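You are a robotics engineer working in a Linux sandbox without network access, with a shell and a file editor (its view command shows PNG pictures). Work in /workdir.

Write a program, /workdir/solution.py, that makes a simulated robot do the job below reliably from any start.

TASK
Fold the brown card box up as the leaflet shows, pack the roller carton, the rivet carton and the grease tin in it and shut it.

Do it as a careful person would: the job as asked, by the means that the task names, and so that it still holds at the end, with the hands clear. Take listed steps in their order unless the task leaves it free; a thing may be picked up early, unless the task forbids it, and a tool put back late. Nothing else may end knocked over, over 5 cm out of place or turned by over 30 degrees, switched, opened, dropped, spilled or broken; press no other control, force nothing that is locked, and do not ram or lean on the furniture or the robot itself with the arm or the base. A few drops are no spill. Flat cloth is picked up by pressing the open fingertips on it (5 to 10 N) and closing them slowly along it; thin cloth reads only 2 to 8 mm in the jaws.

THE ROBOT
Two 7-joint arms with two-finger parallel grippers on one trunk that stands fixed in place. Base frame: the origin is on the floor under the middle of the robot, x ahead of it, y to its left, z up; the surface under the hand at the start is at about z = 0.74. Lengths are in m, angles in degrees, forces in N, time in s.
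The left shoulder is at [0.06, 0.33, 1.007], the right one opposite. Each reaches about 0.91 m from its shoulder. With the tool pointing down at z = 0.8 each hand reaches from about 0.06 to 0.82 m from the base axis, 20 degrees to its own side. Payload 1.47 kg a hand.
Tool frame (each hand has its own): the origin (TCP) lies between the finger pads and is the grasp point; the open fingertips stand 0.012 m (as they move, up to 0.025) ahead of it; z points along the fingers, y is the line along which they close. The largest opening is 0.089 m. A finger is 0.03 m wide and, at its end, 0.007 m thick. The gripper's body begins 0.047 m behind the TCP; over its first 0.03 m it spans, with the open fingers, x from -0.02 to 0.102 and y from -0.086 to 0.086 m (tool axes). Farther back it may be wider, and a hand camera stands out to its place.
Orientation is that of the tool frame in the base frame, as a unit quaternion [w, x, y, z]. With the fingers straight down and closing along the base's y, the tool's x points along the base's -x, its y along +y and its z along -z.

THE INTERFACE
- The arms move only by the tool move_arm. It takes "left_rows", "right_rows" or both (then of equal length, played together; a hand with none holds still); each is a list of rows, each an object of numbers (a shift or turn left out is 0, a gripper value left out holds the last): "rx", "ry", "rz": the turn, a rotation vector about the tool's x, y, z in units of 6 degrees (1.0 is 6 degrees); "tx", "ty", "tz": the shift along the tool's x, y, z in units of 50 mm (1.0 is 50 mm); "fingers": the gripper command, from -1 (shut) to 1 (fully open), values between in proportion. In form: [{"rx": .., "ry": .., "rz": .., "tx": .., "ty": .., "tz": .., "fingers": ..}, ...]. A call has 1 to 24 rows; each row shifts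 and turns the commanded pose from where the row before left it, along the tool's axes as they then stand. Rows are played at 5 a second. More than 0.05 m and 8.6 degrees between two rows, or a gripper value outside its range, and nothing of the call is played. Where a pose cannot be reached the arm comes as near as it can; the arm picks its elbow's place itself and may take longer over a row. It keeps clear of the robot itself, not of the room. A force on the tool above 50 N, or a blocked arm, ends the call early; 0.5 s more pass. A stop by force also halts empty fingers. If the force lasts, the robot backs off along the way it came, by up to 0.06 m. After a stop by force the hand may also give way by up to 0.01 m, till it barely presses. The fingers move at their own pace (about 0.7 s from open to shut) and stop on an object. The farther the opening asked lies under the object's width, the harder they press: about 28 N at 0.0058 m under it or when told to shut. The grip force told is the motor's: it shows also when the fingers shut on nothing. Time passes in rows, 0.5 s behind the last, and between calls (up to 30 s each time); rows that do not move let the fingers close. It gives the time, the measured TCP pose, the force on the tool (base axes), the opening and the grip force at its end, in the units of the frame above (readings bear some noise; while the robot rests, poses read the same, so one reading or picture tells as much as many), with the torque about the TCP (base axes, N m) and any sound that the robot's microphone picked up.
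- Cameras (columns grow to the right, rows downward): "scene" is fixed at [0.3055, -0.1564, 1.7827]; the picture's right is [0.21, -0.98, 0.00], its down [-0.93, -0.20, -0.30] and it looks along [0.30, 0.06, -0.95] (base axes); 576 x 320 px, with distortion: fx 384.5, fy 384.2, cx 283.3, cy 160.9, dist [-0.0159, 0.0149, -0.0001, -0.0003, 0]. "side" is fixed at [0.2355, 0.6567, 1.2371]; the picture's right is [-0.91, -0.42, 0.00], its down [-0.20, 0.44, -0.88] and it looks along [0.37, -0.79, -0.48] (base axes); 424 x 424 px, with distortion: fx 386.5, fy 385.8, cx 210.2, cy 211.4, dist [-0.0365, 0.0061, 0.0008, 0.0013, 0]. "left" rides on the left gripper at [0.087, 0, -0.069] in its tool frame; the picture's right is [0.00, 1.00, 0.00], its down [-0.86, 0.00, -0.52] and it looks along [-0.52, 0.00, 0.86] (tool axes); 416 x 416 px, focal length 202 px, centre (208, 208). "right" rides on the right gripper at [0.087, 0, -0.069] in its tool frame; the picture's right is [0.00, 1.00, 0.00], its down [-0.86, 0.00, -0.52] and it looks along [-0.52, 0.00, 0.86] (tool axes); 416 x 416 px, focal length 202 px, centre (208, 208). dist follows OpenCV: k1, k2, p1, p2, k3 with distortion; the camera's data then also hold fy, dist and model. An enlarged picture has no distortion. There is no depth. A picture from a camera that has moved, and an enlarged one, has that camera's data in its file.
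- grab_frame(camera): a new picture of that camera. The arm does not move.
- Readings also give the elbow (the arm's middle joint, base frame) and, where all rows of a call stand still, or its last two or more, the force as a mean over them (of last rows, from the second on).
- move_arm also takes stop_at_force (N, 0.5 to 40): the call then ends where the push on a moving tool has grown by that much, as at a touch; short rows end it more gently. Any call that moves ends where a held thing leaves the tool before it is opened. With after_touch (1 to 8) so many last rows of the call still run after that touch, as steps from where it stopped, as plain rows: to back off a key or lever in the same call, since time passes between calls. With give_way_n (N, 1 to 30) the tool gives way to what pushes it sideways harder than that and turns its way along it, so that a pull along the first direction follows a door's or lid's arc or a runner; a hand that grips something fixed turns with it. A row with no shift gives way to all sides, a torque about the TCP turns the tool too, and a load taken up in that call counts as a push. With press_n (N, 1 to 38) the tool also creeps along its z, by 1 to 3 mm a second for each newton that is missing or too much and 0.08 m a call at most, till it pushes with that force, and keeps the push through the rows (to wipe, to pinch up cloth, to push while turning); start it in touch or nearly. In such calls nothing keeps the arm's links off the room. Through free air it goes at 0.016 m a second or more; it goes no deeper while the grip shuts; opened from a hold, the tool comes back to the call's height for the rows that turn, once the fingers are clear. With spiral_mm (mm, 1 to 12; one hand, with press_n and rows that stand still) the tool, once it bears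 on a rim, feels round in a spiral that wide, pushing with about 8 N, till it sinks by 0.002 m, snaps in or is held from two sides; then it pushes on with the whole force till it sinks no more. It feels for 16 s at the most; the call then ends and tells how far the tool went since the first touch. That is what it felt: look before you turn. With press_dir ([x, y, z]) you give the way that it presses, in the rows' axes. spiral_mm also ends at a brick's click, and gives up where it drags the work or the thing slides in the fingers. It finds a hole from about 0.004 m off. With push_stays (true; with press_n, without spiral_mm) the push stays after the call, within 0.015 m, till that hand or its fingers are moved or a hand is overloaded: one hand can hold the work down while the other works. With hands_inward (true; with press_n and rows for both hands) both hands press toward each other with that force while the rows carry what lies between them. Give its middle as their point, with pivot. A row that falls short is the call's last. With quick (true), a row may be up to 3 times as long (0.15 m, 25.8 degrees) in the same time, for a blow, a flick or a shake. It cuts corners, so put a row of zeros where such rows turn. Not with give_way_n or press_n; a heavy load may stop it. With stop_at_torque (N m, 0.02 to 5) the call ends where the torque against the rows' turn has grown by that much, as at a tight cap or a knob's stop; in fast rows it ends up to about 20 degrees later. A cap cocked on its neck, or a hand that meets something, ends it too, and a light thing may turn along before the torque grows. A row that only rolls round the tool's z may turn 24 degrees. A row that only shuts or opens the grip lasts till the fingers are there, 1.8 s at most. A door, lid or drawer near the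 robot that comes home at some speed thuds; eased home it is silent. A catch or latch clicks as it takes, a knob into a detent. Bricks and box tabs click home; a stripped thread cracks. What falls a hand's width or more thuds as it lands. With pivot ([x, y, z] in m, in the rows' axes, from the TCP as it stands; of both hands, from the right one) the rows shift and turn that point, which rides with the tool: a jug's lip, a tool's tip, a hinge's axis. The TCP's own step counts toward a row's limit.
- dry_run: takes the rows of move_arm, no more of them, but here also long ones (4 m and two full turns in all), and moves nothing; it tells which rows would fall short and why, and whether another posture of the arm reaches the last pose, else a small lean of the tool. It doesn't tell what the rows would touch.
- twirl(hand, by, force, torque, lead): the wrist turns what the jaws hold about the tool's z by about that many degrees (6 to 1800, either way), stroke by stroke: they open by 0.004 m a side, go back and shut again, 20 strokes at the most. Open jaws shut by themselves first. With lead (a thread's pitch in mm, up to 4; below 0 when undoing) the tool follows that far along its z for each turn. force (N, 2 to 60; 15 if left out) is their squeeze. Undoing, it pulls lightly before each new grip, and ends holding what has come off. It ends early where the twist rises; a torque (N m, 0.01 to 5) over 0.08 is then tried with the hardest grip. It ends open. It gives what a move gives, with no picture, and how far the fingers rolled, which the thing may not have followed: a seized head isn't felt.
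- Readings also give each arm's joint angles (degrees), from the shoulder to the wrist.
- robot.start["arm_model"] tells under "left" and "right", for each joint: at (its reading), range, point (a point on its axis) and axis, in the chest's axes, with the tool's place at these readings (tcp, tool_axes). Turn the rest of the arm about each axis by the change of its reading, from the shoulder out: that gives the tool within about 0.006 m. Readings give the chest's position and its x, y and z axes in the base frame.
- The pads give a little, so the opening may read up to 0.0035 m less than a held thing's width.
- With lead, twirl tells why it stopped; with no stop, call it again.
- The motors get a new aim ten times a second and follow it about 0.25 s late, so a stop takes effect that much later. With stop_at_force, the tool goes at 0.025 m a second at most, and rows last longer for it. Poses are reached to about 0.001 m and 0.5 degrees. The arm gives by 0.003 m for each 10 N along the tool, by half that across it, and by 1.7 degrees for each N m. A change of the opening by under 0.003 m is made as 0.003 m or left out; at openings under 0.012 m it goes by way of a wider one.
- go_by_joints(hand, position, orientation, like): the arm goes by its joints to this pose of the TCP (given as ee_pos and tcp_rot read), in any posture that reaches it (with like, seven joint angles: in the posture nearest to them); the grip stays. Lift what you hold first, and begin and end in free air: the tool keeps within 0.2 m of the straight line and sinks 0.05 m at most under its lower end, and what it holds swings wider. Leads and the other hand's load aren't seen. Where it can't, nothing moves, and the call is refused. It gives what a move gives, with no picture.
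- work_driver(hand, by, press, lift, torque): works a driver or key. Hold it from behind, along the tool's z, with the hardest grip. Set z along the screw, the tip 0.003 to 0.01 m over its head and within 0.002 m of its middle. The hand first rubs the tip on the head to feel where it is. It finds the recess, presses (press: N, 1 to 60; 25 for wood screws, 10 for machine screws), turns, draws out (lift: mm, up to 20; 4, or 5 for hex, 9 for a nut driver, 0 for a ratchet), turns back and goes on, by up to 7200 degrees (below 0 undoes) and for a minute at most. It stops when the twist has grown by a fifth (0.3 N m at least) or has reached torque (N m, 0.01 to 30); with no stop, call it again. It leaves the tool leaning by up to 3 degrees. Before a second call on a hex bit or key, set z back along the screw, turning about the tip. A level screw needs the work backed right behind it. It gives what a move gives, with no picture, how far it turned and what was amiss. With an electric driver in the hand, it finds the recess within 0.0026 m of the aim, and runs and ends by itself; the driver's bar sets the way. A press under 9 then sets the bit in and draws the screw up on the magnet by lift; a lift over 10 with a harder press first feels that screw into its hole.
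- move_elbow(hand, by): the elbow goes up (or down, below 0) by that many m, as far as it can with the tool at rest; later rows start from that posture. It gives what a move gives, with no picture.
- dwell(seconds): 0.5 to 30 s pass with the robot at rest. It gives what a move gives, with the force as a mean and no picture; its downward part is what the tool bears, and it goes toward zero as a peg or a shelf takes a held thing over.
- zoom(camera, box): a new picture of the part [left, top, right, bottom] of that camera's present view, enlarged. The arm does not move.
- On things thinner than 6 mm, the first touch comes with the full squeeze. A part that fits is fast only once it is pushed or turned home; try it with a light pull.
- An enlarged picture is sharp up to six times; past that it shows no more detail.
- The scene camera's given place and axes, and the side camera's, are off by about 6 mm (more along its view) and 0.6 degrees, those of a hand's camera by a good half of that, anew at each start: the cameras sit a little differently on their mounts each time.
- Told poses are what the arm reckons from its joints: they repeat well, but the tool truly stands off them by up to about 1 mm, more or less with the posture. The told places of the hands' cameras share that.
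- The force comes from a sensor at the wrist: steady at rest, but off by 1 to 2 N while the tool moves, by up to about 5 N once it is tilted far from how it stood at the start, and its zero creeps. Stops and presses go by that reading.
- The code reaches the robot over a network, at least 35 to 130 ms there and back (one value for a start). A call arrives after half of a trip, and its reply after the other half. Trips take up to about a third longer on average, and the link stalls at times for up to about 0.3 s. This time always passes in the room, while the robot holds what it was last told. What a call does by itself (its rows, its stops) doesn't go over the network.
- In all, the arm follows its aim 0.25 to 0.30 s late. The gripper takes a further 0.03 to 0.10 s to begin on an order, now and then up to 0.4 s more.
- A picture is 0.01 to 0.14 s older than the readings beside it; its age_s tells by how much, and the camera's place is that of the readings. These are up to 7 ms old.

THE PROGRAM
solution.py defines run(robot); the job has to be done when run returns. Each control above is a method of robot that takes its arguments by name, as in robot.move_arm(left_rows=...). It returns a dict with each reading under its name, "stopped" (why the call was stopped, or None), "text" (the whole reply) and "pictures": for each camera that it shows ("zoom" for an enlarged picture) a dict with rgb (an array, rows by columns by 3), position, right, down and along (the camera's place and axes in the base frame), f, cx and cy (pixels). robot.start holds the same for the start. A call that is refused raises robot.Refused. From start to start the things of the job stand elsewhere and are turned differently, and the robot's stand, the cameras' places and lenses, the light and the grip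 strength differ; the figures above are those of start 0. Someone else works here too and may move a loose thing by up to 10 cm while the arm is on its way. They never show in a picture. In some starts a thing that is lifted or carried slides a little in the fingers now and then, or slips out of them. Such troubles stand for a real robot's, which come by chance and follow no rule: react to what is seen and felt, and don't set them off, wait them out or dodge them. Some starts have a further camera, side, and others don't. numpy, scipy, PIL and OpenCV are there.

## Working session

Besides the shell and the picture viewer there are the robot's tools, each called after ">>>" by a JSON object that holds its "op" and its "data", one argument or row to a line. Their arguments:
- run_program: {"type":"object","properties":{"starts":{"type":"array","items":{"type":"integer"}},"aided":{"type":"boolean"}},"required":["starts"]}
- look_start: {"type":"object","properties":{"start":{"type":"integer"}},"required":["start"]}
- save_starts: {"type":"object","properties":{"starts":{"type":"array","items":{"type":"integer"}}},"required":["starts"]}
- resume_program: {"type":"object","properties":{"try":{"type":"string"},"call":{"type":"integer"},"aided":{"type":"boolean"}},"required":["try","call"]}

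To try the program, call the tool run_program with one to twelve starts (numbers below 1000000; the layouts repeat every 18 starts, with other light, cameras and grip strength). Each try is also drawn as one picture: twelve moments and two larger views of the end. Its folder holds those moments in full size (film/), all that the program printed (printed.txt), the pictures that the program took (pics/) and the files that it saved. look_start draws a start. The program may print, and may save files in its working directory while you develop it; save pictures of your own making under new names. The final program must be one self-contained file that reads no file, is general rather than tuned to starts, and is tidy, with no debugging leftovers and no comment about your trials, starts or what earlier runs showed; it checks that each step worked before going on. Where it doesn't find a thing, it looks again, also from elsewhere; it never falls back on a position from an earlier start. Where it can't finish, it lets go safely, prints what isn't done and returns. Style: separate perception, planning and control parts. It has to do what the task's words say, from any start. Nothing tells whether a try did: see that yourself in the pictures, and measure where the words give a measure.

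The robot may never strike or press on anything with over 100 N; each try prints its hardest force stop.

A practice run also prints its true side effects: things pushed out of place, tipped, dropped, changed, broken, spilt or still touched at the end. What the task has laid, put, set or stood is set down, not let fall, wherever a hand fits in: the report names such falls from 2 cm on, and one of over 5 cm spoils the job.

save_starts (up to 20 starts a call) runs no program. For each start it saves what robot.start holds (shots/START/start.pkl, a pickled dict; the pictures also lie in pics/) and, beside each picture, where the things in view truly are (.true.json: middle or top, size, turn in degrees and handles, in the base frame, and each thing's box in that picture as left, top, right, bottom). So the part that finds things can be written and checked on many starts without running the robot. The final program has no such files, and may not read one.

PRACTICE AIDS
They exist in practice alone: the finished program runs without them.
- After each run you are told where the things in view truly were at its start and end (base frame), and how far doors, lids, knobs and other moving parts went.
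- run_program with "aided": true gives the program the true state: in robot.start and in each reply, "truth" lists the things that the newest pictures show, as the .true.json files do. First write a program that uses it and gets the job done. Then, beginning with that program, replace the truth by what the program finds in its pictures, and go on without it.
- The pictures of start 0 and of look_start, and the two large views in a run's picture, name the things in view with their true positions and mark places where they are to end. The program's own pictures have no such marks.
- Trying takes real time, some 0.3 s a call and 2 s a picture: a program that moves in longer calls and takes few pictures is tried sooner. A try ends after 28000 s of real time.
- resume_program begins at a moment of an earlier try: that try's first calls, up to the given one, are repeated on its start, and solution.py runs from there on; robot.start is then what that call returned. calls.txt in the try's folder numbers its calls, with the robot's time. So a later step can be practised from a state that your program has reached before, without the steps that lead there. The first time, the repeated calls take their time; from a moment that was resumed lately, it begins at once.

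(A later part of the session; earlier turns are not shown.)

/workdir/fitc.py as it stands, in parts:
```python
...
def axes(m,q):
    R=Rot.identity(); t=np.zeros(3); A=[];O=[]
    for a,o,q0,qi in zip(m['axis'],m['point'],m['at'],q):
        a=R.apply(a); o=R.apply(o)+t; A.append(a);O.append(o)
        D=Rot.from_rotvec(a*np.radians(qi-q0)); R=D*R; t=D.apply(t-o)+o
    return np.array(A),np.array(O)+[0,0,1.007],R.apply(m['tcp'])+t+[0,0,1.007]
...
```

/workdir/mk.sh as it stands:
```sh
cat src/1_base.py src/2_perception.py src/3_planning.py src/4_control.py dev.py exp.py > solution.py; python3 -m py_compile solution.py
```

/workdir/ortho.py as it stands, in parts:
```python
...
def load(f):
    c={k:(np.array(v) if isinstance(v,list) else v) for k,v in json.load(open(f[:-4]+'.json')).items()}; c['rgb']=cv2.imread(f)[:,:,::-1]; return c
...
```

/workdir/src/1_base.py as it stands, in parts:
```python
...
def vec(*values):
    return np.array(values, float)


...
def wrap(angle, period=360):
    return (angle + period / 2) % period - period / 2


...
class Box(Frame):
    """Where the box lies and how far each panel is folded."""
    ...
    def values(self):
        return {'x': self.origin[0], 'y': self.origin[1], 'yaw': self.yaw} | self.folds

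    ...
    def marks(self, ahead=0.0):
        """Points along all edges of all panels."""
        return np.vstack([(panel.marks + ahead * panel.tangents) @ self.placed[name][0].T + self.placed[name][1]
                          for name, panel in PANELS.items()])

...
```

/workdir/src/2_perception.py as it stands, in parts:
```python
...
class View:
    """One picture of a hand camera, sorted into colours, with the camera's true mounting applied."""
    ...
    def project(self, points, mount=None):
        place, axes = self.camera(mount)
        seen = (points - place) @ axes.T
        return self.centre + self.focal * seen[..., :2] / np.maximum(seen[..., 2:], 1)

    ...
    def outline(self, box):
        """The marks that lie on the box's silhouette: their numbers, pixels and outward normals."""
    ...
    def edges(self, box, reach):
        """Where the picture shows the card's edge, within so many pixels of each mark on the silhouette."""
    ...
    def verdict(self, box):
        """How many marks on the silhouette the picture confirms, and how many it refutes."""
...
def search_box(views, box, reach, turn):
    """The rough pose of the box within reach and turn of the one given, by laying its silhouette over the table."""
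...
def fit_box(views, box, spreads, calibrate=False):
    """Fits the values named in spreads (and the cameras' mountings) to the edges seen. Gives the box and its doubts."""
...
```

>>> {"op": "run_program", "data": {
  "starts": [0,3,6,10,13,15,17,23],
  "aided": true
}}

```text
start 0: the program crashed; ended at 28 s after 23 calls; force stops 0; side effects: none; picture: runs/043_start0/film.png
truly, at the start (base frame, m): brown card box middle [0.591, -0.059, 0.741], turned -176.0 degrees; roller carton middle [0.48, 0.193, 0.75], turned 129.0 degrees; brown card box inside top [0.591, -0.061, 0.743], turned -176.0 degrees; rivet carton middle [0.772, 0.164, 0.748], turned 171.0 degrees; grease tin middle [0.692, -0.465, 0.748], turned -8.0 degrees; brown card box right back ear middle [0.487, -0.185, 0.741], turned to 0.0 degrees (shut 90.0, open 0.0); brown card box right front ear middle [0.469, 0.05, 0.741], turned to -0.0 degrees (shut 90.0, open 0.0); brown card box inner wall middle [0.577, 0.118, 0.741], turned to -0.0 degrees (shut 90.0, open 0.0); brown card box right side middle [0.478, -0.068, 0.741], turned to 0.0 degrees (shut 90.0, open 0.0); brown card box wall top middle [0.58, 0.089, 0.741], turned to -0.0 degrees (shut 90.0, open 0.0); brown card box front wall middle [0.582, 0.059, 0.741], turned to -0.0 degrees (shut 90.0, open 0.0); brown card box right lid wing middle [0.506, -0.301, 0.741], turned to 0.0 degrees (shut 90.0, open 0.0); brown card box back wall middle [0.599, -0.177, 0.741], turned to -0.0 degrees (shut 90.0, open 0.0); brown card box lid middle [0.608, -0.29, 0.741], turned to 0.0 degrees (shut 90.0, open 0.0); brown card box left front ear middle [0.695, 0.066, 0.741], turned to -0.0 degrees (shut 90.0, open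 0.0); brown card box left back ear middle [0.712, -0.168, 0.741], turned to 0.0 degrees (shut 90.0, open 0.0)
truly, at the end (base frame, m): brown card box middle [0.591, -0.059, 0.741], turned -176.0 degrees; roller carton middle [0.48, 0.193, 0.75], turned 129.0 degrees; brown card box inside top [0.591, -0.061, 0.743], turned -176.0 degrees; rivet carton middle [0.772, 0.164, 0.748], turned 171.0 degrees; grease tin middle [0.692, -0.465, 0.748], turned -8.0 degrees; brown card box front wall middle [0.582, 0.059, 0.741], turned to -0.0 degrees (shut 90.0, open 0.0); brown card box wall top middle [0.58, 0.089, 0.741], turned to -0.0 degrees (shut 90.0, open 0.0); brown card box lid middle [0.608, -0.29, 0.741], turned to 0.0 degrees (shut 90.0, open 0.0); brown card box inner wall middle [0.577, 0.118, 0.741], turned to -0.0 degrees (shut 90.0, open 0.0); brown card box right lid wing middle [0.506, -0.301, 0.741], turned to 0.0 degrees (shut 90.0, open 0.0); brown card box lid flap middle [0.616, -0.398, 0.741], turned to 0.0 degrees (shut 90.0, open 0.0); brown card box left front ear middle [0.695, 0.066, 0.741], turned to -0.0 degrees (shut 90.0, open 0.0); brown card box right front ear middle [0.469, 0.05, 0.741], turned to -0.0 degrees (shut 90.0, open 0.0); brown card box left lid wing middle [0.71, -0.286, 0.741], turned to 0.0 degrees (shut 90.0, open 0.0); brown card box back wall middle [0.599, -0.177, 0.741], turned to -0.0 degrees (shut 90.0, open 0.0); brown card box right back ear middle [0.487, -0.185, 0.741], turned to 0.0 degrees (shut 90.0, open 0.0)
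truly, parts that move: brown card box right back ear turns from 90 (shut) to 0 (open) degrees: 0 at the start, 0 to 0 on the way, 0 at the end; brown card box right front ear turns from 90 (shut) to 0 (open) degrees: -0 at the start, -0 to -0 on the way, -0 at the end; brown card box inner wall turns from 90 (shut) to 0 (open) degrees: -0 at the start, -0 to -0 on the way, -0 at the end; brown card box right side turns from 90 (shut) to 0 (open) degrees: 0 at the start, 0 to 0 on the way, 0 at the end; brown card box wall top turns from 90 (shut) to 0 (open) degrees: -0 at the start, -0 to -0 on the way, -0 at the end; brown card box front wall turns from 90 (shut) to 0 (open) degrees: -0 at the start, -0 to -0 on the way, -0 at the end; brown card box right lid wing turns from 90 (shut) to 0 (open) degrees: 0 at the start, 0 to 0 on the way, 0 at the end; brown card box back wall turns from 90 (shut) to 0 (open) degrees: -0 at the start, -0 to -0 on the way, -0 at the end
Traceback (most recent call last):
  File "solution.py", line 646, in run
    dev_print(cam, lean, y, *out, sep='\n    ')
    ~~~~~~~~~^^^^^^^^^^^^^^^^^^^^^^^^^^^^^^^^^^
TypeError: dev_print() got an unexpected keyword argument 'sep'

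start 3: the program ran to its end; ended at 28 s after 17 calls; force stops 0; side effects: none; picture: runs/043_start3/film.png
truly, at the start (base frame, m): brown card box middle [0.653, 0.03, 0.741], turned 164.0 degrees; roller carton middle [0.587, 0.374, 0.75], turned -108.0 degrees; brown card box inside top [0.653, 0.028, 0.743], turned 164.0 degrees; rivet carton middle [0.758, 0.27, 0.748], turned 171.0 degrees; grease tin middle [0.597, -0.39, 0.748], turned 170.0 degrees; brown card box right lid wing middle [0.49, -0.168, 0.741], turned to 0.0 degrees (shut 90.0, open 0.0); brown card box right back ear middle [0.512, -0.053, 0.741], turned to 0.0 degrees (shut 90.0, open 0.0); brown card box right front ear middle [0.577, 0.174, 0.741], turned to -0.0 degrees (shut 90.0, open 0.0); brown card box right side middle [0.544, 0.061, 0.741], turned to 0.0 degrees (shut 90.0, open 0.0); brown card box lid middle [0.59, -0.193, 0.741], turned to 0.0 degrees (shut 90.0, open 0.0); brown card box back wall middle [0.621, -0.084, 0.741], turned to -0.0 degrees (shut 90.0, open 0.0); brown card box lid flap middle [0.561, -0.297, 0.741], turned to 0.0 degrees (shut 90.0, open 0.0)
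truly, at the end (base frame, m): brown card box middle [0.653, 0.03, 0.741], turned 164.0 degrees; roller carton middle [0.587, 0.374, 0.75], turned -108.0 degrees; brown card box inside top [0.653, 0.028, 0.743], turned 164.0 degrees; rivet carton middle [0.758, 0.27, 0.748], turned 171.0 degrees; grease tin middle [0.597, -0.39, 0.748], turned 170.0 degrees; brown card box left lid wing middle [0.688, -0.224, 0.741], turned to 0.0 degrees (shut 90.0, open 0.0); brown card box front wall middle [0.685, 0.144, 0.741], turned to -0.0 degrees (shut 90.0, open 0.0); brown card box wall top middle [0.694, 0.172, 0.741], turned to -0.0 degrees (shut 90.0, open 0.0); brown card box lid middle [0.59, -0.193, 0.741], turned to 0.0 degrees (shut 90.0, open 0.0); brown card box inner wall middle [0.702, 0.201, 0.741], turned to -0.0 degrees (shut 90.0, open 0.0); brown card box right front ear middle [0.577, 0.174, 0.741], turned to -0.0 degrees (shut 90.0, open 0.0); brown card box lid flap middle [0.561, -0.297, 0.741], turned to 0.0 degrees (shut 90.0, open 0.0); brown card box left back ear middle [0.73, -0.114, 0.741], turned to 0.0 degrees (shut 90.0, open 0.0); brown card box right side middle [0.544, 0.061, 0.741], turned to 0.0 degrees (shut 90.0, open 0.0); brown card box back wall middle [0.621, -0.084, 0.741], turned to -0.0 degrees (shut 90.0, open 0.0); brown card box left front ear middle [0.794, 0.112, 0.741], turned to -0.0 degrees (shut 90.0, open 0.0)
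truly, parts that move: brown card box right lid wing turns from 90 (shut) to 0 (open) degrees: 0 at the start, 0 to 0 on the way, 0 at the end; brown card box right back ear turns from 90 (shut) to 0 (open) degrees: 0 at the start, 0 to 0 on the way, 0 at the end; brown card box right front ear turns from 90 (shut) to 0 (open) degrees: -0 at the start, -0 to -0 on the way, -0 at the end; brown card box right side turns from 90 (shut) to 0 (open) degrees: 0 at the start, 0 to 0 on the way, 0 at the end; brown card box lid turns from 90 (shut) to 0 (open) degrees: 0 at the start, 0 to 0 on the way, 0 at the end; brown card box back wall turns from 90 (shut) to 0 (open) degrees: -0 at the start, -0 to -0 on the way, -0 at the end; brown card box lid flap turns from 90 (shut) to 0 (open) degrees: 0 at the start, 0 to 0 on the way, 0 at the end; brown card box wall top turns from 90 (shut) to 0 (open) degrees: -0 at the start, -0 to -0 on the way, -0 at the end

start 6: the program ran to its end; ended at 24 s after 17 calls; force stops 0; side effects: none; picture: runs/043_start6/film.png
truly, at the start (base frame, m): brown card box middle [0.522, 0.143, 0.741], turned 160.0 degrees; roller carton middle [0.456, 0.441, 0.75], turned -111.0 degrees; brown card box inside top [0.522, 0.141, 0.743], turned 160.0 degrees; rivet carton middle [0.564, 0.413, 0.748], turned -178.0 degrees; grease tin middle [0.668, -0.23, 0.748], turned -26.0 degrees; brown card box lid middle [0.444, -0.075, 0.741], turned to 0.0 degrees (shut 90.0, open 0.0); brown card box back wall middle [0.482, 0.031, 0.741], turned to -0.0 degrees (shut 90.0, open 0.0); brown card box left lid wing middle [0.539, -0.113, 0.741], turned to 0.0 degrees (shut 90.0, open 0.0); brown card box right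 lid wing middle [0.346, -0.043, 0.741], turned to 0.0 degrees (shut 90.0, open 0.0); brown card box lid flap middle [0.407, -0.177, 0.741], turned to 0.0 degrees (shut 90.0, open 0.0); brown card box left back ear middle [0.589, -0.006, 0.741], turned to 0.0 degrees (shut 90.0, open 0.0); brown card box right back ear middle [0.376, 0.07, 0.741], turned to 0.0 degrees (shut 90.0, open 0.0); brown card box right front ear middle [0.456, 0.292, 0.741], turned to -0.0 degrees (shut 90.0, open 0.0); brown card box right side middle [0.416, 0.181, 0.741], turned to -0.0 degrees (shut 90.0, open 0.0); brown card box left side middle [0.629, 0.104, 0.741], turned to -0.0 degrees (shut 90.0, open 0.0); leaflet middle [0.784, 0.025, 0.887], turned -90.0 degrees
truly, at the end (base frame, m): brown card box middle [0.522, 0.143, 0.741], turned 160.0 degrees; roller carton middle [0.456, 0.441, 0.75], turned -111.0 degrees; brown card box inside top [0.522, 0.141, 0.743], turned 160.0 degrees; rivet carton middle [0.564, 0.413, 0.748], turned -178.0 degrees; grease tin middle [0.668, -0.23, 0.748], turned -26.0 degrees; brown card box left lid wing middle [0.539, -0.113, 0.741], turned to 0.0 degrees (shut 90.0, open 0.0); brown card box front wall middle [0.562, 0.254, 0.741], turned to -0.0 degrees (shut 90.0, open 0.0); brown card box wall top middle [0.572, 0.282, 0.741], turned to -0.0 degrees (shut 90.0, open 0.0); brown card box right front ear middle [0.456, 0.292, 0.741], turned to -0.0 degrees (shut 90.0, open 0.0); brown card box lid middle [0.444, -0.075, 0.741], turned to 0.0 degrees (shut 90.0, open 0.0); brown card box inner wall middle [0.582, 0.31, 0.741], turned to -0.0 degrees (shut 90.0, open 0.0); brown card box left back ear middle [0.589, -0.006, 0.741],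 turned to 0.0 degrees (shut 90.0, open 0.0); brown card box right side middle [0.416, 0.181, 0.741], turned to -0.0 degrees (shut 90.0, open 0.0); brown card box lid flap middle [0.407, -0.177, 0.741], turned to 0.0 degrees (shut 90.0, open 0.0); brown card box back wall middle [0.482, 0.031, 0.741], turned to -0.0 degrees (shut 90.0, open 0.0); brown card box left front ear middle [0.668, 0.215, 0.741], turned to -0.0 degrees (shut 90.0, open 0.0)
truly, parts that move: brown card box lid turns from 90 (shut) to 0 (open) degrees: 0 at the start, 0 to 0 on the way, 0 at the end; brown card box back wall turns from 90 (shut) to 0 (open) degrees: -0 at the start, -0 to -0 on the way, -0 at the end; brown card box left lid wing turns from 90 (shut) to 0 (open) degrees: 0 at the start, 0 to 0 on the way, 0 at the end; brown card box right lid wing turns from 90 (shut) to 0 (open) degrees: 0 at the start, 0 to 0 on the way, 0 at the end; brown card box lid flap turns from 90 (shut) to 0 (open) degrees: 0 at the start, 0 to 0 on the way, 0 at the end; brown card box left back ear turns from 90 (shut) to 0 (open) degrees: 0 at the start, 0 to 0 on the way, 0 at the end; brown card box right back ear turns from 90 (shut) to 0 (open) degrees: 0 at the start, 0 to 0 on the way, 0 at the end; brown card box right front ear turns from 90 (shut) to 0 (open) degrees: -0 at the start, -0 to -0 on the way, -0 at the end

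start 10: the program ran to its end; ended at 25 s after 17 calls; force stops 0; side effects: none; picture: runs/043_start10/film.png
truly, at the start (base frame, m): brown card box middle [0.452, -0.034, 0.741], turned 164.0 degrees; roller carton middle [0.384, 0.213, 0.75], turned -84.0 degrees; brown card box inside top [0.452, -0.036, 0.743], turned 164.0 degrees; rivet carton middle [0.545, 0.234, 0.748], turned 106.0 degrees; grease tin middle [0.493, -0.431, 0.748], turned -161.0 degrees; brown card box back wall middle [0.42, -0.148, 0.741], turned to -0.0 degrees (shut 90.0, open 0.0); brown card box right front ear middle [0.376, 0.11, 0.741], turned to -0.0 degrees (shut 90.0, open 0.0); brown card box inner wall middle [0.501, 0.136, 0.741], turned to -0.0 degrees (shut 90.0, open 0.0); brown card box left back ear middle [0.529, -0.179, 0.741], turned to 0.0 degrees (shut 90.0, open 0.0); brown card box wall top middle [0.493, 0.108, 0.741], turned to -0.0 degrees (shut 90.0, open 0.0); brown card box lid middle [0.389, -0.257, 0.741], turned to -0.0 degrees (shut 90.0, open 0.0); brown card box front wall middle [0.485, 0.079, 0.741], turned to -0.0 degrees (shut 90.0, open 0.0); brown card box right back ear middle [0.311, -0.116, 0.741], turned to 0.0 degrees (shut 90.0, open 0.0); brown card box left lid wing middle [0.487, -0.288, 0.741], turned to 0.0 degrees (shut 90.0, open 0.0); brown card box left side middle [0.561, -0.066, 0.741], turned to -0.0 degrees (shut 90.0, open 0.0); brown card box right lid wing middle [0.289, -0.232, 0.741], turned to 0.0 degrees (shut 90.0, open 0.0)
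truly, at the end (base frame, m): brown card box middle [0.452, -0.034, 0.741], turned 164.0 degrees; roller carton middle [0.384, 0.213, 0.75], turned -84.0 degrees; brown card box inside top [0.452, -0.036, 0.743], turned 164.0 degrees; rivet carton middle [0.545, 0.234, 0.748], turned 106.0 degrees; grease tin middle [0.493, -0.431, 0.748], turned -161.0 degrees; brown card box left lid wing middle [0.487, -0.288, 0.741], turned to 0.0 degrees (shut 90.0, open 0.0); brown card box front wall middle [0.485, 0.079, 0.741], turned to -0.0 degrees (shut 90.0, open 0.0); brown card box wall top middle [0.493, 0.108, 0.741], turned to -0.0 degrees (shut 90.0, open 0.0); brown card box lid middle [0.389, -0.257, 0.741], turned to -0.0 degrees (shut 90.0, open 0.0); brown card box inner wall middle [0.501, 0.136, 0.741], turned to -0.0 degrees (shut 90.0, open 0.0); brown card box right front ear middle [0.376, 0.11, 0.741], turned to -0.0 degrees (shut 90.0, open 0.0); brown card box lid flap middle [0.359, -0.361, 0.741], turned to 0.0 degrees (shut 90.0, open 0.0); brown card box left back ear middle [0.529, -0.179, 0.741], turned to 0.0 degrees (shut 90.0, open 0.0); brown card box right side middle [0.344, -0.003, 0.741], turned to -0.0 degrees (shut 90.0, open 0.0); brown card box back wall middle [0.42, -0.148, 0.741], turned to -0.0 degrees (shut 90.0, open 0.0); brown card box left front ear middle [0.593, 0.048, 0.741], turned to -0.0 degrees (shut 90.0, open 0.0)
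truly, parts that move: brown card box back wall turns from 90 (shut) to 0 (open) degrees: -0 at the start, -0 to -0 on the way, -0 at the end; brown card box right front ear turns from 90 (shut) to 0 (open) degrees: -0 at the start, -0 to -0 on the way, -0 at the end; brown card box inner wall turns from 90 (shut) to 0 (open) degrees: -0 at the start, -0 to -0 on the way, -0 at the end; brown card box left back ear turns from 90 (shut) to 0 (open) degrees: 0 at the start, 0 to 0 on the way, 0 at the end; brown card box wall top turns from 90 (shut) to 0 (open) degrees: -0 at the start, -0 to -0 on the way, -0 at the end; brown card box lid turns from 90 (shut) to 0 (open) degrees: -0 at the start, -0 to -0 on the way, -0 at the end; brown card box front wall turns from 90 (shut) to 0 (open) degrees: -0 at the start, -0 to -0 on the way, -0 at the end; brown card box right back ear turns from 90 (shut) to 0 (open) degrees: 0 at the start, 0 to 0 on the way, 0 at the end

start 13: the program ran to its end; ended at 24 s after 17 calls; force stops 0; side effects: none; picture: runs/043_start13/film.png
truly, at the start (base frame, m): brown card box middle [0.482, -0.109, 0.741], turned 175.0 degrees; roller carton middle [0.381, 0.119, 0.75], turned -74.0 degrees; brown card box inside top [0.481, -0.11, 0.743], turned 175.0 degrees; rivet carton middle [0.635, 0.121, 0.748], turned 140.0 degrees; grease tin middle [0.401, -0.562, 0.748], turned 168.0 degrees; brown card box lid middle [0.461, -0.339, 0.741], turned to 0.0 degrees (shut 90.0, open 0.0); brown card box lid flap middle [0.451, -0.447, 0.741], turned to 0.0 degrees (shut 90.0, open 0.0); brown card box right lid wing middle [0.358, -0.333, 0.741], turned to 0.0 degrees (shut 90.0, open 0.0); brown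 card box right front ear middle [0.38, 0.019, 0.741], turned to -0.0 degrees (shut 90.0, open 0.0); brown card box left lid wing middle [0.563, -0.352, 0.741], turned to 0.0 degrees (shut 90.0, open 0.0); brown card box inner wall middle [0.498, 0.068, 0.741], turned to -0.0 degrees (shut 90.0, open 0.0); brown card box wall top middle [0.495, 0.039, 0.741], turned to -0.0 degrees (shut 90.0, open 0.0); brown card box back wall middle [0.471, -0.226, 0.741], turned to -0.0 degrees (shut 90.0, open 0.0); brown card box front wall middle [0.492, 0.009, 0.741], turned to -0.0 degrees (shut 90.0, open 0.0); brown card box right back ear middle [0.358, -0.215, 0.741], turned to 0.0 degrees (shut 90.0, open 0.0); brown card box left back ear middle [0.583, -0.236, 0.741], turned to 0.0 degrees (shut 90.0, open 0.0)
truly, at the end (base frame, m): brown card box middle [0.482, -0.109, 0.741], turned 175.0 degrees; roller carton middle [0.381, 0.119, 0.75], turned -74.0 degrees; brown card box inside top [0.481, -0.11, 0.743], turned 175.0 degrees; rivet carton middle [0.635, 0.121, 0.748], turned 140.0 degrees; grease tin middle [0.401, -0.562, 0.748], turned 168.0 degrees; brown card box front wall middle [0.492, 0.009, 0.741], turned to -0.0 degrees (shut 90.0, open 0.0); brown card box lid middle [0.461, -0.339, 0.741], turned to 0.0 degrees (shut 90.0, open 0.0); brown card box wall top middle [0.495, 0.039, 0.741], turned to -0.0 degrees (shut 90.0, open 0.0); brown card box inner wall middle [0.498, 0.068, 0.741], turned to -0.0 degrees (shut 90.0, open 0.0); brown card box left lid wing middle [0.563, -0.352, 0.741], turned to 0.0 degrees (shut 90.0, open 0.0); brown card box lid flap middle [0.451, -0.447, 0.741], turned to 0.0 degrees (shut 90.0, open 0.0); brown card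 box right front ear middle [0.38, 0.019, 0.741], turned to -0.0 degrees (shut 90.0, open 0.0); brown card box left front ear middle [0.605, -0.002, 0.741], turned to -0.0 degrees (shut 90.0, open 0.0); brown card box right lid wing middle [0.358, -0.333, 0.741], turned to 0.0 degrees (shut 90.0, open 0.0); brown card box back wall middle [0.471, -0.226, 0.741], turned to -0.0 degrees (shut 90.0, open 0.0); brown card box left back ear middle [0.583, -0.236, 0.741], turned to 0.0 degrees (shut 90.0, open 0.0)
truly, parts that move: brown card box lid turns from 90 (shut) to 0 (open) degrees: 0 at the start, 0 to 0 on the way, 0 at the end; brown card box lid flap turns from 90 (shut) to 0 (open) degrees: 0 at the start, 0 to 0 on the way, 0 at the end; brown card box right lid wing turns from 90 (shut) to 0 (open) degrees: 0 at the start, 0 to 0 on the way, 0 at the end; brown card box right front ear turns from 90 (shut) to 0 (open) degrees: -0 at the start, -0 to -0 on the way, -0 at the end; brown card box left lid wing turns from 90 (shut) to 0 (open) degrees: 0 at the start, 0 to 0 on the way, 0 at the end; brown card box inner wall turns from 90 (shut) to 0 (open) degrees: -0 at the start, -0 to -0 on the way, -0 at the end; brown card box wall top turns from 90 (shut) to 0 (open) degrees: -0 at the start, -0 to -0 on the way, -0 at the end; brown card box back wall turns from 90 (shut) to 0 (open) degrees: -0 at the start, -0 to -0 on the way, -0 at the end

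start 15: the program ran to its end; ended at 30 s after 17 calls; force stops 0; side effects: none; picture: runs/043_start15/film.png
truly, at the start (base frame, m): brown card box middle [0.542, 0.094, 0.741], turned 171.0 degrees; roller carton middle [0.755, 0.258, 0.75], turned 66.0 degrees; brown card box inside top [0.542, 0.092, 0.743], turned 171.0 degrees; rivet carton middle [0.467, 0.348, 0.748], turned 129.0 degrees; grease tin middle [0.502, -0.332, 0.748], turned -179.0 degrees; brown card box right lid wing middle [0.406, -0.123, 0.741], turned to 0.0 degrees (shut 90.0, open 0.0); brown card box lid middle [0.508, -0.135, 0.741], turned to 0.0 degrees (shut 90.0, open 0.0); brown card box right back ear middle [0.413, -0.006, 0.741], turned to 0.0 degrees (shut 90.0, open 0.0); brown card box back wall middle [0.525, -0.023, 0.741], turned to -0.0 degrees (shut 90.0, open 0.0); brown card box lid flap middle [0.492, -0.242, 0.741], turned to 0.0 degrees (shut 90.0, open 0.0); brown card box left lid wing middle [0.609, -0.154, 0.741], turned to 0.0 degrees (shut 90.0, open 0.0); brown card box left back ear middle [0.636, -0.039, 0.741], turned to 0.0 degrees (shut 90.0, open 0.0); brown card box right side middle [0.43, 0.111, 0.741], turned to 0.0 degrees (shut 90.0, open 0.0); leaflet middle [0.784, -0.025, 0.887], turned -90.0 degrees; brown card box left side middle [0.654, 0.077, 0.741], turned to 0.0 degrees (shut 90.0, open 0.0); brown card box right front ear middle [0.448, 0.227, 0.741], turned to -0.0 degrees (shut 90.0, open 0.0)
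truly, at the end (base frame, m): brown card box middle [0.542, 0.094, 0.741], turned 171.0 degrees; roller carton middle [0.755, 0.258, 0.75], turned 66.0 degrees; brown card box inside top [0.542, 0.092, 0.743], turned 171.0 degrees; rivet carton middle [0.467, 0.348, 0.748], turned 129.0 degrees; grease tin middle [0.502, -0.332, 0.748], turned -179.0 degrees; brown card box front wall middle [0.56, 0.211, 0.741], turned to -0.0 degrees (shut 90.0, open 0.0); brown card box lid middle [0.508, -0.135, 0.741], turned to 0.0 degrees (shut 90.0, open 0.0); brown card box wall top middle [0.564, 0.24, 0.741], turned to -0.0 degrees (shut 90.0, open 0.0); brown card box left lid wing middle [0.609, -0.154, 0.741], turned to 0.0 degrees (shut 90.0, open 0.0); brown card box inner wall middle [0.568, 0.269, 0.741], turned to -0.0 degrees (shut 90.0, open 0.0); brown card box right front ear middle [0.448, 0.227, 0.741], turned to -0.0 degrees (shut 90.0, open 0.0); brown card box lid flap middle [0.492, -0.242, 0.741], turned to 0.0 degrees (shut 90.0, open 0.0); brown card box left front ear middle [0.671, 0.193, 0.741], turned to -0.0 degrees (shut 90.0, open 0.0); brown card box back wall middle [0.525, -0.023, 0.741], turned to -0.0 degrees (shut 90.0, open 0.0); brown card box right lid wing middle [0.406, -0.123, 0.741], turned to 0.0 degrees (shut 90.0, open 0.0); brown card box right side middle [0.43, 0.111, 0.741], turned to 0.0 degrees (shut 90.0, open 0.0)
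truly, parts that move: brown card box right lid wing turns from 90 (shut) to 0 (open) degrees: 0 at the start, 0 to 0 on the way, 0 at the end; brown card box lid turns from 90 (shut) to 0 (open) degrees: 0 at the start, 0 to 0 on the way, 0 at the end; brown card box right back ear turns from 90 (shut) to 0 (open) degrees: 0 at the start, 0 to 0 on the way, 0 at the end; brown card box back wall turns from 90 (shut) to 0 (open) degrees: -0 at the start, -0 to -0 on the way, -0 at the end; brown card box lid flap turns from 90 (shut) to 0 (open) degrees: 0 at the start, 0 to 0 on the way, 0 at the end; brown card box left lid wing turns from 90 (shut) to 0 (open) degrees: 0 at the start, 0 to 0 on the way, 0 at the end; brown card box left back ear turns from 90 (shut) to 0 (open) degrees: 0 at the start, 0 to 0 on the way, 0 at the end; brown card box right side turns from 90 (shut) to 0 (open) degrees: 0 at the start, 0 to 0 on the way, 0 at the end

start 17: the program ran to its end; ended at 25 s after 17 calls; force stops 0; side effects: none; picture: runs/043_start17/film.png
truly, at the start (base frame, m): brown card box middle [0.564, 0.074, 0.741], turned 173.0 degrees; roller carton middle [0.493, 0.349, 0.75], turned 32.0 degrees; brown card box inside top [0.564, 0.072, 0.743], turned 173.0 degrees; rivet carton middle [0.677, 0.382, 0.748], turned 156.0 degrees; grease tin middle [0.605, -0.34, 0.748], turned -31.0 degrees; brown card box right front ear middle [0.466, 0.205, 0.741], turned to -0.0 degrees (shut 90.0, open 0.0); brown card box right back ear middle [0.437, -0.029, 0.741], turned to 0.0 degrees (shut 90.0, open 0.0); brown card box right lid wing middle [0.433, -0.146, 0.741], turned to 0.0 degrees (shut 90.0, open 0.0); brown card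 box inner wall middle [0.586, 0.25, 0.741], turned to -0.0 degrees (shut 90.0, open 0.0); brown card box wall top middle [0.582, 0.221, 0.741], turned to -0.0 degrees (shut 90.0, open 0.0); brown card box front wall middle [0.578, 0.191, 0.741], turned to -0.0 degrees (shut 90.0, open 0.0); brown card box back wall middle [0.549, -0.043, 0.741], turned to -0.0 degrees (shut 90.0, open 0.0); brown card box lid middle [0.535, -0.156, 0.741], turned to 0.0 degrees (shut 90.0, open 0.0); brown card box right side middle [0.452, 0.088, 0.741], turned to -0.0 degrees (shut 90.0, open 0.0); brown card box lid flap middle [0.522, -0.263, 0.741], turned to 0.0 degrees (shut 90.0, open 0.0); brown card box left lid wing middle [0.637, -0.172, 0.741], turned to 0.0 degrees (shut 90.0, open 0.0)
truly, at the end (base frame, m): brown card box middle [0.564, 0.074, 0.741], turned 173.0 degrees; roller carton middle [0.493, 0.349, 0.75], turned 32.0 degrees; brown card box inside top [0.564, 0.072, 0.743], turned 173.0 degrees; rivet carton middle [0.677, 0.382, 0.748], turned 156.0 degrees; grease tin middle [0.605, -0.34, 0.748], turned -31.0 degrees; brown card box front wall middle [0.578, 0.191, 0.741], turned to -0.0 degrees (shut 90.0, open 0.0); brown card box lid middle [0.535, -0.156, 0.741], turned to 0.0 degrees (shut 90.0, open 0.0); brown card box wall top middle [0.582, 0.221, 0.741], turned to -0.0 degrees (shut 90.0, open 0.0); brown card box left lid wing middle [0.637, -0.172, 0.741], turned to 0.0 degrees (shut 90.0, open 0.0); brown card box inner wall middle [0.586, 0.25, 0.741], turned to -0.0 degrees (shut 90.0, open 0.0); brown card box lid flap middle [0.522, -0.263, 0.741], turned to 0.0 degrees (shut 90.0, open 0.0); brown card box right front ear middle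 [0.466, 0.205, 0.741], turned to -0.0 degrees (shut 90.0, open 0.0); brown card box left front ear middle [0.69, 0.177, 0.741], turned to -0.0 degrees (shut 90.0, open 0.0); brown card box back wall middle [0.549, -0.043, 0.741], turned to -0.0 degrees (shut 90.0, open 0.0); brown card box right lid wing middle [0.433, -0.146, 0.741], turned to 0.0 degrees (shut 90.0, open 0.0); brown card box left back ear middle [0.662, -0.057, 0.741], turned to 0.0 degrees (shut 90.0, open 0.0)
truly, parts that move: brown card box right front ear turns from 90 (shut) to 0 (open) degrees: -0 at the start, -0 to -0 on the way, -0 at the end; brown card box right back ear turns from 90 (shut) to 0 (open) degrees: 0 at the start, 0 to 0 on the way, 0 at the end; brown card box right lid wing turns from 90 (shut) to 0 (open) degrees: 0 at the start, 0 to 0 on the way, 0 at the end; brown card box inner wall turns from 90 (shut) to 0 (open) degrees: -0 at the start, -0 to -0 on the way, -0 at the end; brown card box wall top turns from 90 (shut) to 0 (open) degrees: -0 at the start, -0 to -0 on the way, -0 at the end; brown card box front wall turns from 90 (shut) to 0 (open) degrees: -0 at the start, -0 to -0 on the way, -0 at the end; brown card box back wall turns from 90 (shut) to 0 (open) degrees: -0 at the start, -0 to -0 on the way, -0 at the end; brown card box lid turns from 90 (shut) to 0 (open) degrees: 0 at the start, 0 to 0 on the way, 0 at the end

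start 23: the program ran to its end; ended at 25 s after 17 calls; force stops 0; side effects: none; picture: runs/043_start23/film.png
truly, at the start (base frame, m): brown card box middle [0.597, 0.117, 0.741], turned -174.0 degrees; roller carton middle [0.753, 0.33, 0.75], turned -77.0 degrees; brown card box inside top [0.598, 0.115, 0.743], turned -174.0 degrees; rivet carton middle [0.657, 0.366, 0.748], turned -15.0 degrees; grease tin middle [0.74, -0.352, 0.748], turned -153.0 degrees; brown card box right lid wing middle [0.52, -0.127, 0.741], turned to 0.0 degrees (shut 90.0, open 0.0); brown card box right back ear middle [0.498, -0.012, 0.741], turned to 0.0 degrees (shut 90.0, open 0.0); brown card box right front ear middle [0.473, 0.222, 0.741], turned to -0.0 degrees (shut 90.0, open 0.0); brown card box lid middle [0.622, -0.113, 0.741], turned to 0.0 degrees (shut 90.0, open 0.0); brown card box right side middle [0.485, 0.105, 0.741], turned to 0.0 degrees (shut 90.0, open 0.0); brown card box lid flap middle [0.633, -0.221, 0.741], turned to 0.0 degrees (shut 90.0, open 0.0); brown card box back wall middle [0.61, 0.0, 0.741], turned to -0.0 degrees (shut 90.0, open 0.0); brown card box front wall middle [0.585, 0.235, 0.741], turned to -0.0 degrees (shut 90.0, open 0.0); brown card box wall top middle [0.582, 0.264, 0.741], turned to -0.0 degrees (shut 90.0, open 0.0); brown card box inner wall middle [0.579, 0.294, 0.741], turned to -0.0 degrees (shut 90.0, open 0.0); brown card box left lid wing middle [0.725, -0.105, 0.741], turned to 0.0 degrees (shut 90.0, open 0.0)
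truly, at the end (base frame, m): brown card box middle [0.597, 0.117, 0.741], turned -174.0 degrees; roller carton middle [0.753, 0.33, 0.75], turned -77.0 degrees; brown card box inside top [0.598, 0.115, 0.743], turned -174.0 degrees; rivet carton middle [0.657, 0.366, 0.748], turned -15.0 degrees; grease tin middle [0.74, -0.352, 0.748], turned -153.0 degrees; brown card box front wall middle [0.585, 0.235, 0.741], turned to -0.0 degrees (shut 90.0, open 0.0); brown card box lid middle [0.622, -0.113, 0.741], turned to 0.0 degrees (shut 90.0, open 0.0); brown card box wall top middle [0.582, 0.264, 0.741], turned to -0.0 degrees (shut 90.0, open 0.0); brown card box inner wall middle [0.579, 0.294, 0.741], turned to -0.0 degrees (shut 90.0, open 0.0); brown card box right lid wing middle [0.52, -0.127, 0.741], turned to 0.0 degrees (shut 90.0, open 0.0); brown card box lid flap middle [0.633, -0.221, 0.741], turned to 0.0 degrees (shut 90.0, open 0.0); brown card box left front ear middle [0.697, 0.246, 0.741], turned to -0.0 degrees (shut 90.0, open 0.0); brown card box right front ear middle [0.473, 0.222, 0.741], turned to -0.0 degrees (shut 90.0, open 0.0); brown card box back wall middle [0.61, 0.0, 0.741], turned to -0.0 degrees (shut 90.0, open 0.0); brown card box left lid wing middle [0.725, -0.105, 0.741], turned to 0.0 degrees (shut 90.0, open 0.0); brown card box left side middle [0.71, 0.129, 0.741], turned to 0.0 degrees (shut 90.0, open 0.0)
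truly, parts that move: brown card box right lid wing turns from 90 (shut) to 0 (open) degrees: 0 at the start, 0 to 0 on the way, 0 at the end; brown card box right back ear turns from 90 (shut) to 0 (open) degrees: 0 at the start, 0 to 0 on the way, 0 at the end; brown card box right front ear turns from 90 (shut) to 0 (open) degrees: -0 at the start, -0 to -0 on the way, -0 at the end; brown card box lid turns from 90 (shut) to 0 (open) degrees: 0 at the start, 0 to 0 on the way, 0 at the end; brown card box right side turns from 90 (shut) to 0 (open) degrees: 0 at the start, 0 to 0 on the way, 0 at the end; brown card box lid flap turns from 90 (shut) to 0 (open) degrees: 0 at the start, 0 to 0 on the way, 0 at the end; brown card box back wall turns from 90 (shut) to 0 (open) degrees: -0 at the start, -0 to -0 on the way, -0 at the end; brown card box front wall turns from 90 (shut) to 0 (open) degrees: -0 at the start, -0 to -0 on the way, -0 at the end
```

```bash
cd /workdir
cat > v/t2.py <<'E'
import sys,time,glob,pickle; sys.path.insert(0,'.')
exec(open('src/1_base.py').read()+open('src/2_perception.py').read())
np.set_printoptions(precision=1,suppress=True,linewidth=200)
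for f in sorted(glob.glob('runs/043*/d001_cal.pkl')):
    D=pickle.load(open(f,'rb')); T=D['truth']; b=T['brown card box']
    views=[View(h,p) for h,p in D['pics']]
    box=search_box(views[:2],Box(550,0,0),300,45)
    fit,d=fit_box(views,box,{'x':50,'y':50,'yaw':20},True)
    tv=np.r_[np.array(b['centre'][:2])*1000,wrap(b['yaw']+180)]
    print(f[9:16],np.r_[fit.origin[:2],fit.yaw]-tv,vec(*d.values()),sum(v.verdict(fit) for v in views),views[0].mount,views[1].mount)
    s=''
    for v in views:
        g,_=fit_box([v],fit,{'x':50,'y':50,'yaw':20}); n,p,nn=v.edges(fit,2.5); r=np.sum((v.project(fit.marks()[n])-p)*nn,1)
        s+=' %s%.2f/%.2f'%(np.r_[g.origin[:2]-fit.origin[:2]],r.mean(),r.std())
    print('    ',s)
E
python3 v/t2.py; cat runs/043_start{3,15}/log.txt
```

```text
start0/ [-0.8  1.6  0.4] [0.1 0.1 0. ] [1590.    2.] [-2.5  0.1 -3.1  0.2  0.1  0.1] [-0.3 -2.7 -3.4  0.5 -0.4 -0.1]
      [0.1 0.5]0.08/0.40 [0.5 0.5]0.08/0.40 [-0.   0.5]-0.05/0.42 [ 0.3 -1.3]0.07/0.73 [-0.2  0.4]-0.07/0.46 [-0.5 -0.8]0.11/0.90 [-0.2  0.3]-0.02/0.42 [ 0.  -1.1]-0.20/0.67
start10 [ 0.3 -0.3 -0.3] [0.1 0.1 0. ] [1633.   20.] [ 0.5  3.7  1.9 -0.2 -0.3  0.2] [-0.1 -1.9  5.   0.3 -0.1 -0.7]
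      [-0.2  0.4]-0.09/0.31 [-0.1 -0.7]-0.11/0.67 [0.4 0.2]0.02/0.58 [ 0.3 -0.2]-0.03/0.54 [-0.1  0.6]-0.11/0.52 [-0.5 -1.2]-0.13/0.81 [0.2 0.5]-0.12/0.44 [-0.4 -0.6]-0.13/0.51
start13 [-0.9  0.4 -0.1] [0.1 0.1 0. ] [1721.    0.] [ 1.8 -0.9 -2.  -0.3 -0.1 -0.4] [-5.8 -1.8 -1.7 -0.1 -0.1  0.2]
      [0.3 2.5]-0.25/0.67 [ 0.3 -0.5]-0.06/0.47 [0.4 2.8]-0.46/0.83 [ 0.5 -0.3]-0.04/0.59 [0.2 3.7]-0.73/1.11 [-0.6 -1.3]-0.11/0.78 [-0.1  3.1]-0.43/0.95 [-0.3 -1. ]-0.16/0.59
start15 [ 0.1 -0.8  0.4] [0.1 0.1 0. ] [1572.    1.] [ 0.2  2.9  2.6 -0.3 -0.  -0.2] [-1.4  1.  -2.5  0.3 -0.1 -0.2]
      [-0.8 -0.6]0.33/0.36 [ 0.2 -0.1]-0.09/0.45 [0.2 0.6]-0.04/0.47 [-0.  -0.1]-0.02/0.57 [-0.1  0.2]-0.02/0.49 [-0.3 -0.5]-0.12/0.61 [0.1 0.2]-0.01/0.39 [-0.1 -0.4]-0.05/0.45
start17 [-0.7  0.8  0.1] [0.1 0.1 0. ] [1591.    4.] [ 0.2 -1.2 -0.3 -0.3 -0.3  0.2] [ 5.6 -2.3  2.9 -0.1  0.2  0.5]
      [0.3 0.5]0.04/0.39 [ 0.4 -0.1]-0.02/0.37 [0.  0.2]-0.05/0.43 [ 0.2 -0.3]-0.02/0.55 [-0.1  0.2]-0.01/0.47 [-0.2 -0.3]-0.10/0.64 [-0.1  0.2]-0.01/0.40 [-0.1 -0.4]-0.05/0.51
start23 [-0.3  0.1  0. ] [0.1 0.1 0. ] [1637.    0.] [-1.6 -2.9  7.5  0.2  0.   0.1] [-1.9 -0.6  1.2  0.4  0.1  0.3]
      [-0.1  0. ]0.04/0.38 [ 0.5 -0.3]0.01/0.40 [0.1 0.5]-0.03/0.44 [ 0.1 -0.5]-0.03/0.54 [-0.1  0.4]-0.08/0.50 [-0.6 -0.4]0.07/0.75 [-0.1  0.3]-0.03/0.44 [-0.2 -0.5]-0.05/0.47
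start3/ [1.4 1.5 0.3] [0.1 0.1 0. ] [1586.   13.] [ 2.4  0.9  1.  -0.3 -0.  -0.2] [ 3.7 -2.7 -2.1  0.6 -0.2  0.1]
      [0.5 0.5]0.06/0.41 [ 0.6 -1.1]0.00/0.44 [0.2 0.8]-0.03/0.50 [ 0.6 -2. ]-0.06/1.00 [-0.8  1. ]-0.03/0.76 [-1.5 -4.3]-0.39/1.16 [0.3 0.7]-0.12/0.52 [-1.4 -2.8]-0.03/0.99
start6/ [1.5 1.8 0.2] [0.1 0.1 0. ] [1580.    4.] [ 1.3  3.7  7.9 -0.4 -0.1  0.1] [1.6 1.7 4.1 0.1 0.2 0.1]
      [0.8 0.8]-0.13/0.43 [ 0.3 -0.7]-0.08/0.59 [0.3 1.2]-0.14/0.48 [ 0.3 -0.9]-0.12/0.62 [-0.7  0.9]-0.10/0.70 [-0.8 -1.9]-0.20/0.91 [0.2 0.5]-0.00/0.53 [-0.8 -1.4]-0.13/0.69cat: runs/043_start3/log.txt: No such file or directory
cat: runs/043_start15/log.txt: No such file or directory
```

```bash
cd /workdir; cat > v/t3.py <<'E'
import sys,time,glob,pickle; sys.path.insert(0,'.')
exec(open('src/1_base.py').read()+open('src/2_perception.py').read())
np.set_printoptions(precision=1,suppress=True,linewidth=200)
flat=Box(0,0,0); M=flat.marks(); A=flat.marks(1.0)-M
acc={}
for f in sorted(glob.glob('runs/043*/d001_cal.pkl')):
    D=pickle.load(open(f,'rb'))
    views=[View(h,p) for h,p in D['pics']]
    box=search_box(views[:2],Box(550,0,0),300,45)
    fit,d=fit_box(views,box,{'x':50,'y':50,'yaw':20},True)
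    for v in views:
        n,p,nn=v.edges(fit,5); W=fit.marks()[n]; N=np.cross(A[n],Z)
        q=v.project(W); k=np.sum((v.project(W+N@fit.axes.T)-q)*nn,1); r=np.sum((p-q)*nn,1)/abs(k)
        for i,x,kk in zip(n,r,k):
            if abs(kk)>0.35: acc.setdefault((round(M[i,0]),round(M[i,1])),[]).append(x)
    if 'start0' in f:
        v=views[7]; im=cv2.resize(D['pics'][7][1]['rgb'][:,:,::-1],None,fx=3,fy=3,interpolation=cv2.INTER_CUBIC)
        for q in v.outline(fit)[1]: cv2.circle(im,tuple(((q+.5)*3).astype(int)),1,(0,0,255),-1)
        cv2.imwrite('v/b.png',im[:900])
im=np.full((700,1300,3),255,np.uint8)
keys=sorted(acc,key=lambda k:np.arctan2(k[1]+80,k[0]))
for j,(x,y) in enumerate(keys):
    m=np.median(acc[x,y]); u,v=int((230-y)*2),int((170-x)*2)
    cv2.circle(im,(u,v),2,(0,0,0),-1)
    if j%2==0 or abs(m)>1.5: cv2.putText(im,'%.1f'%m,(u-8,v-4),0,.36,(0,0,255) if m>0 else (255,0,0),1)
cv2.imwrite('v/a.png',im)
E
python3 v/t3.py
```

```text
(no output)
```

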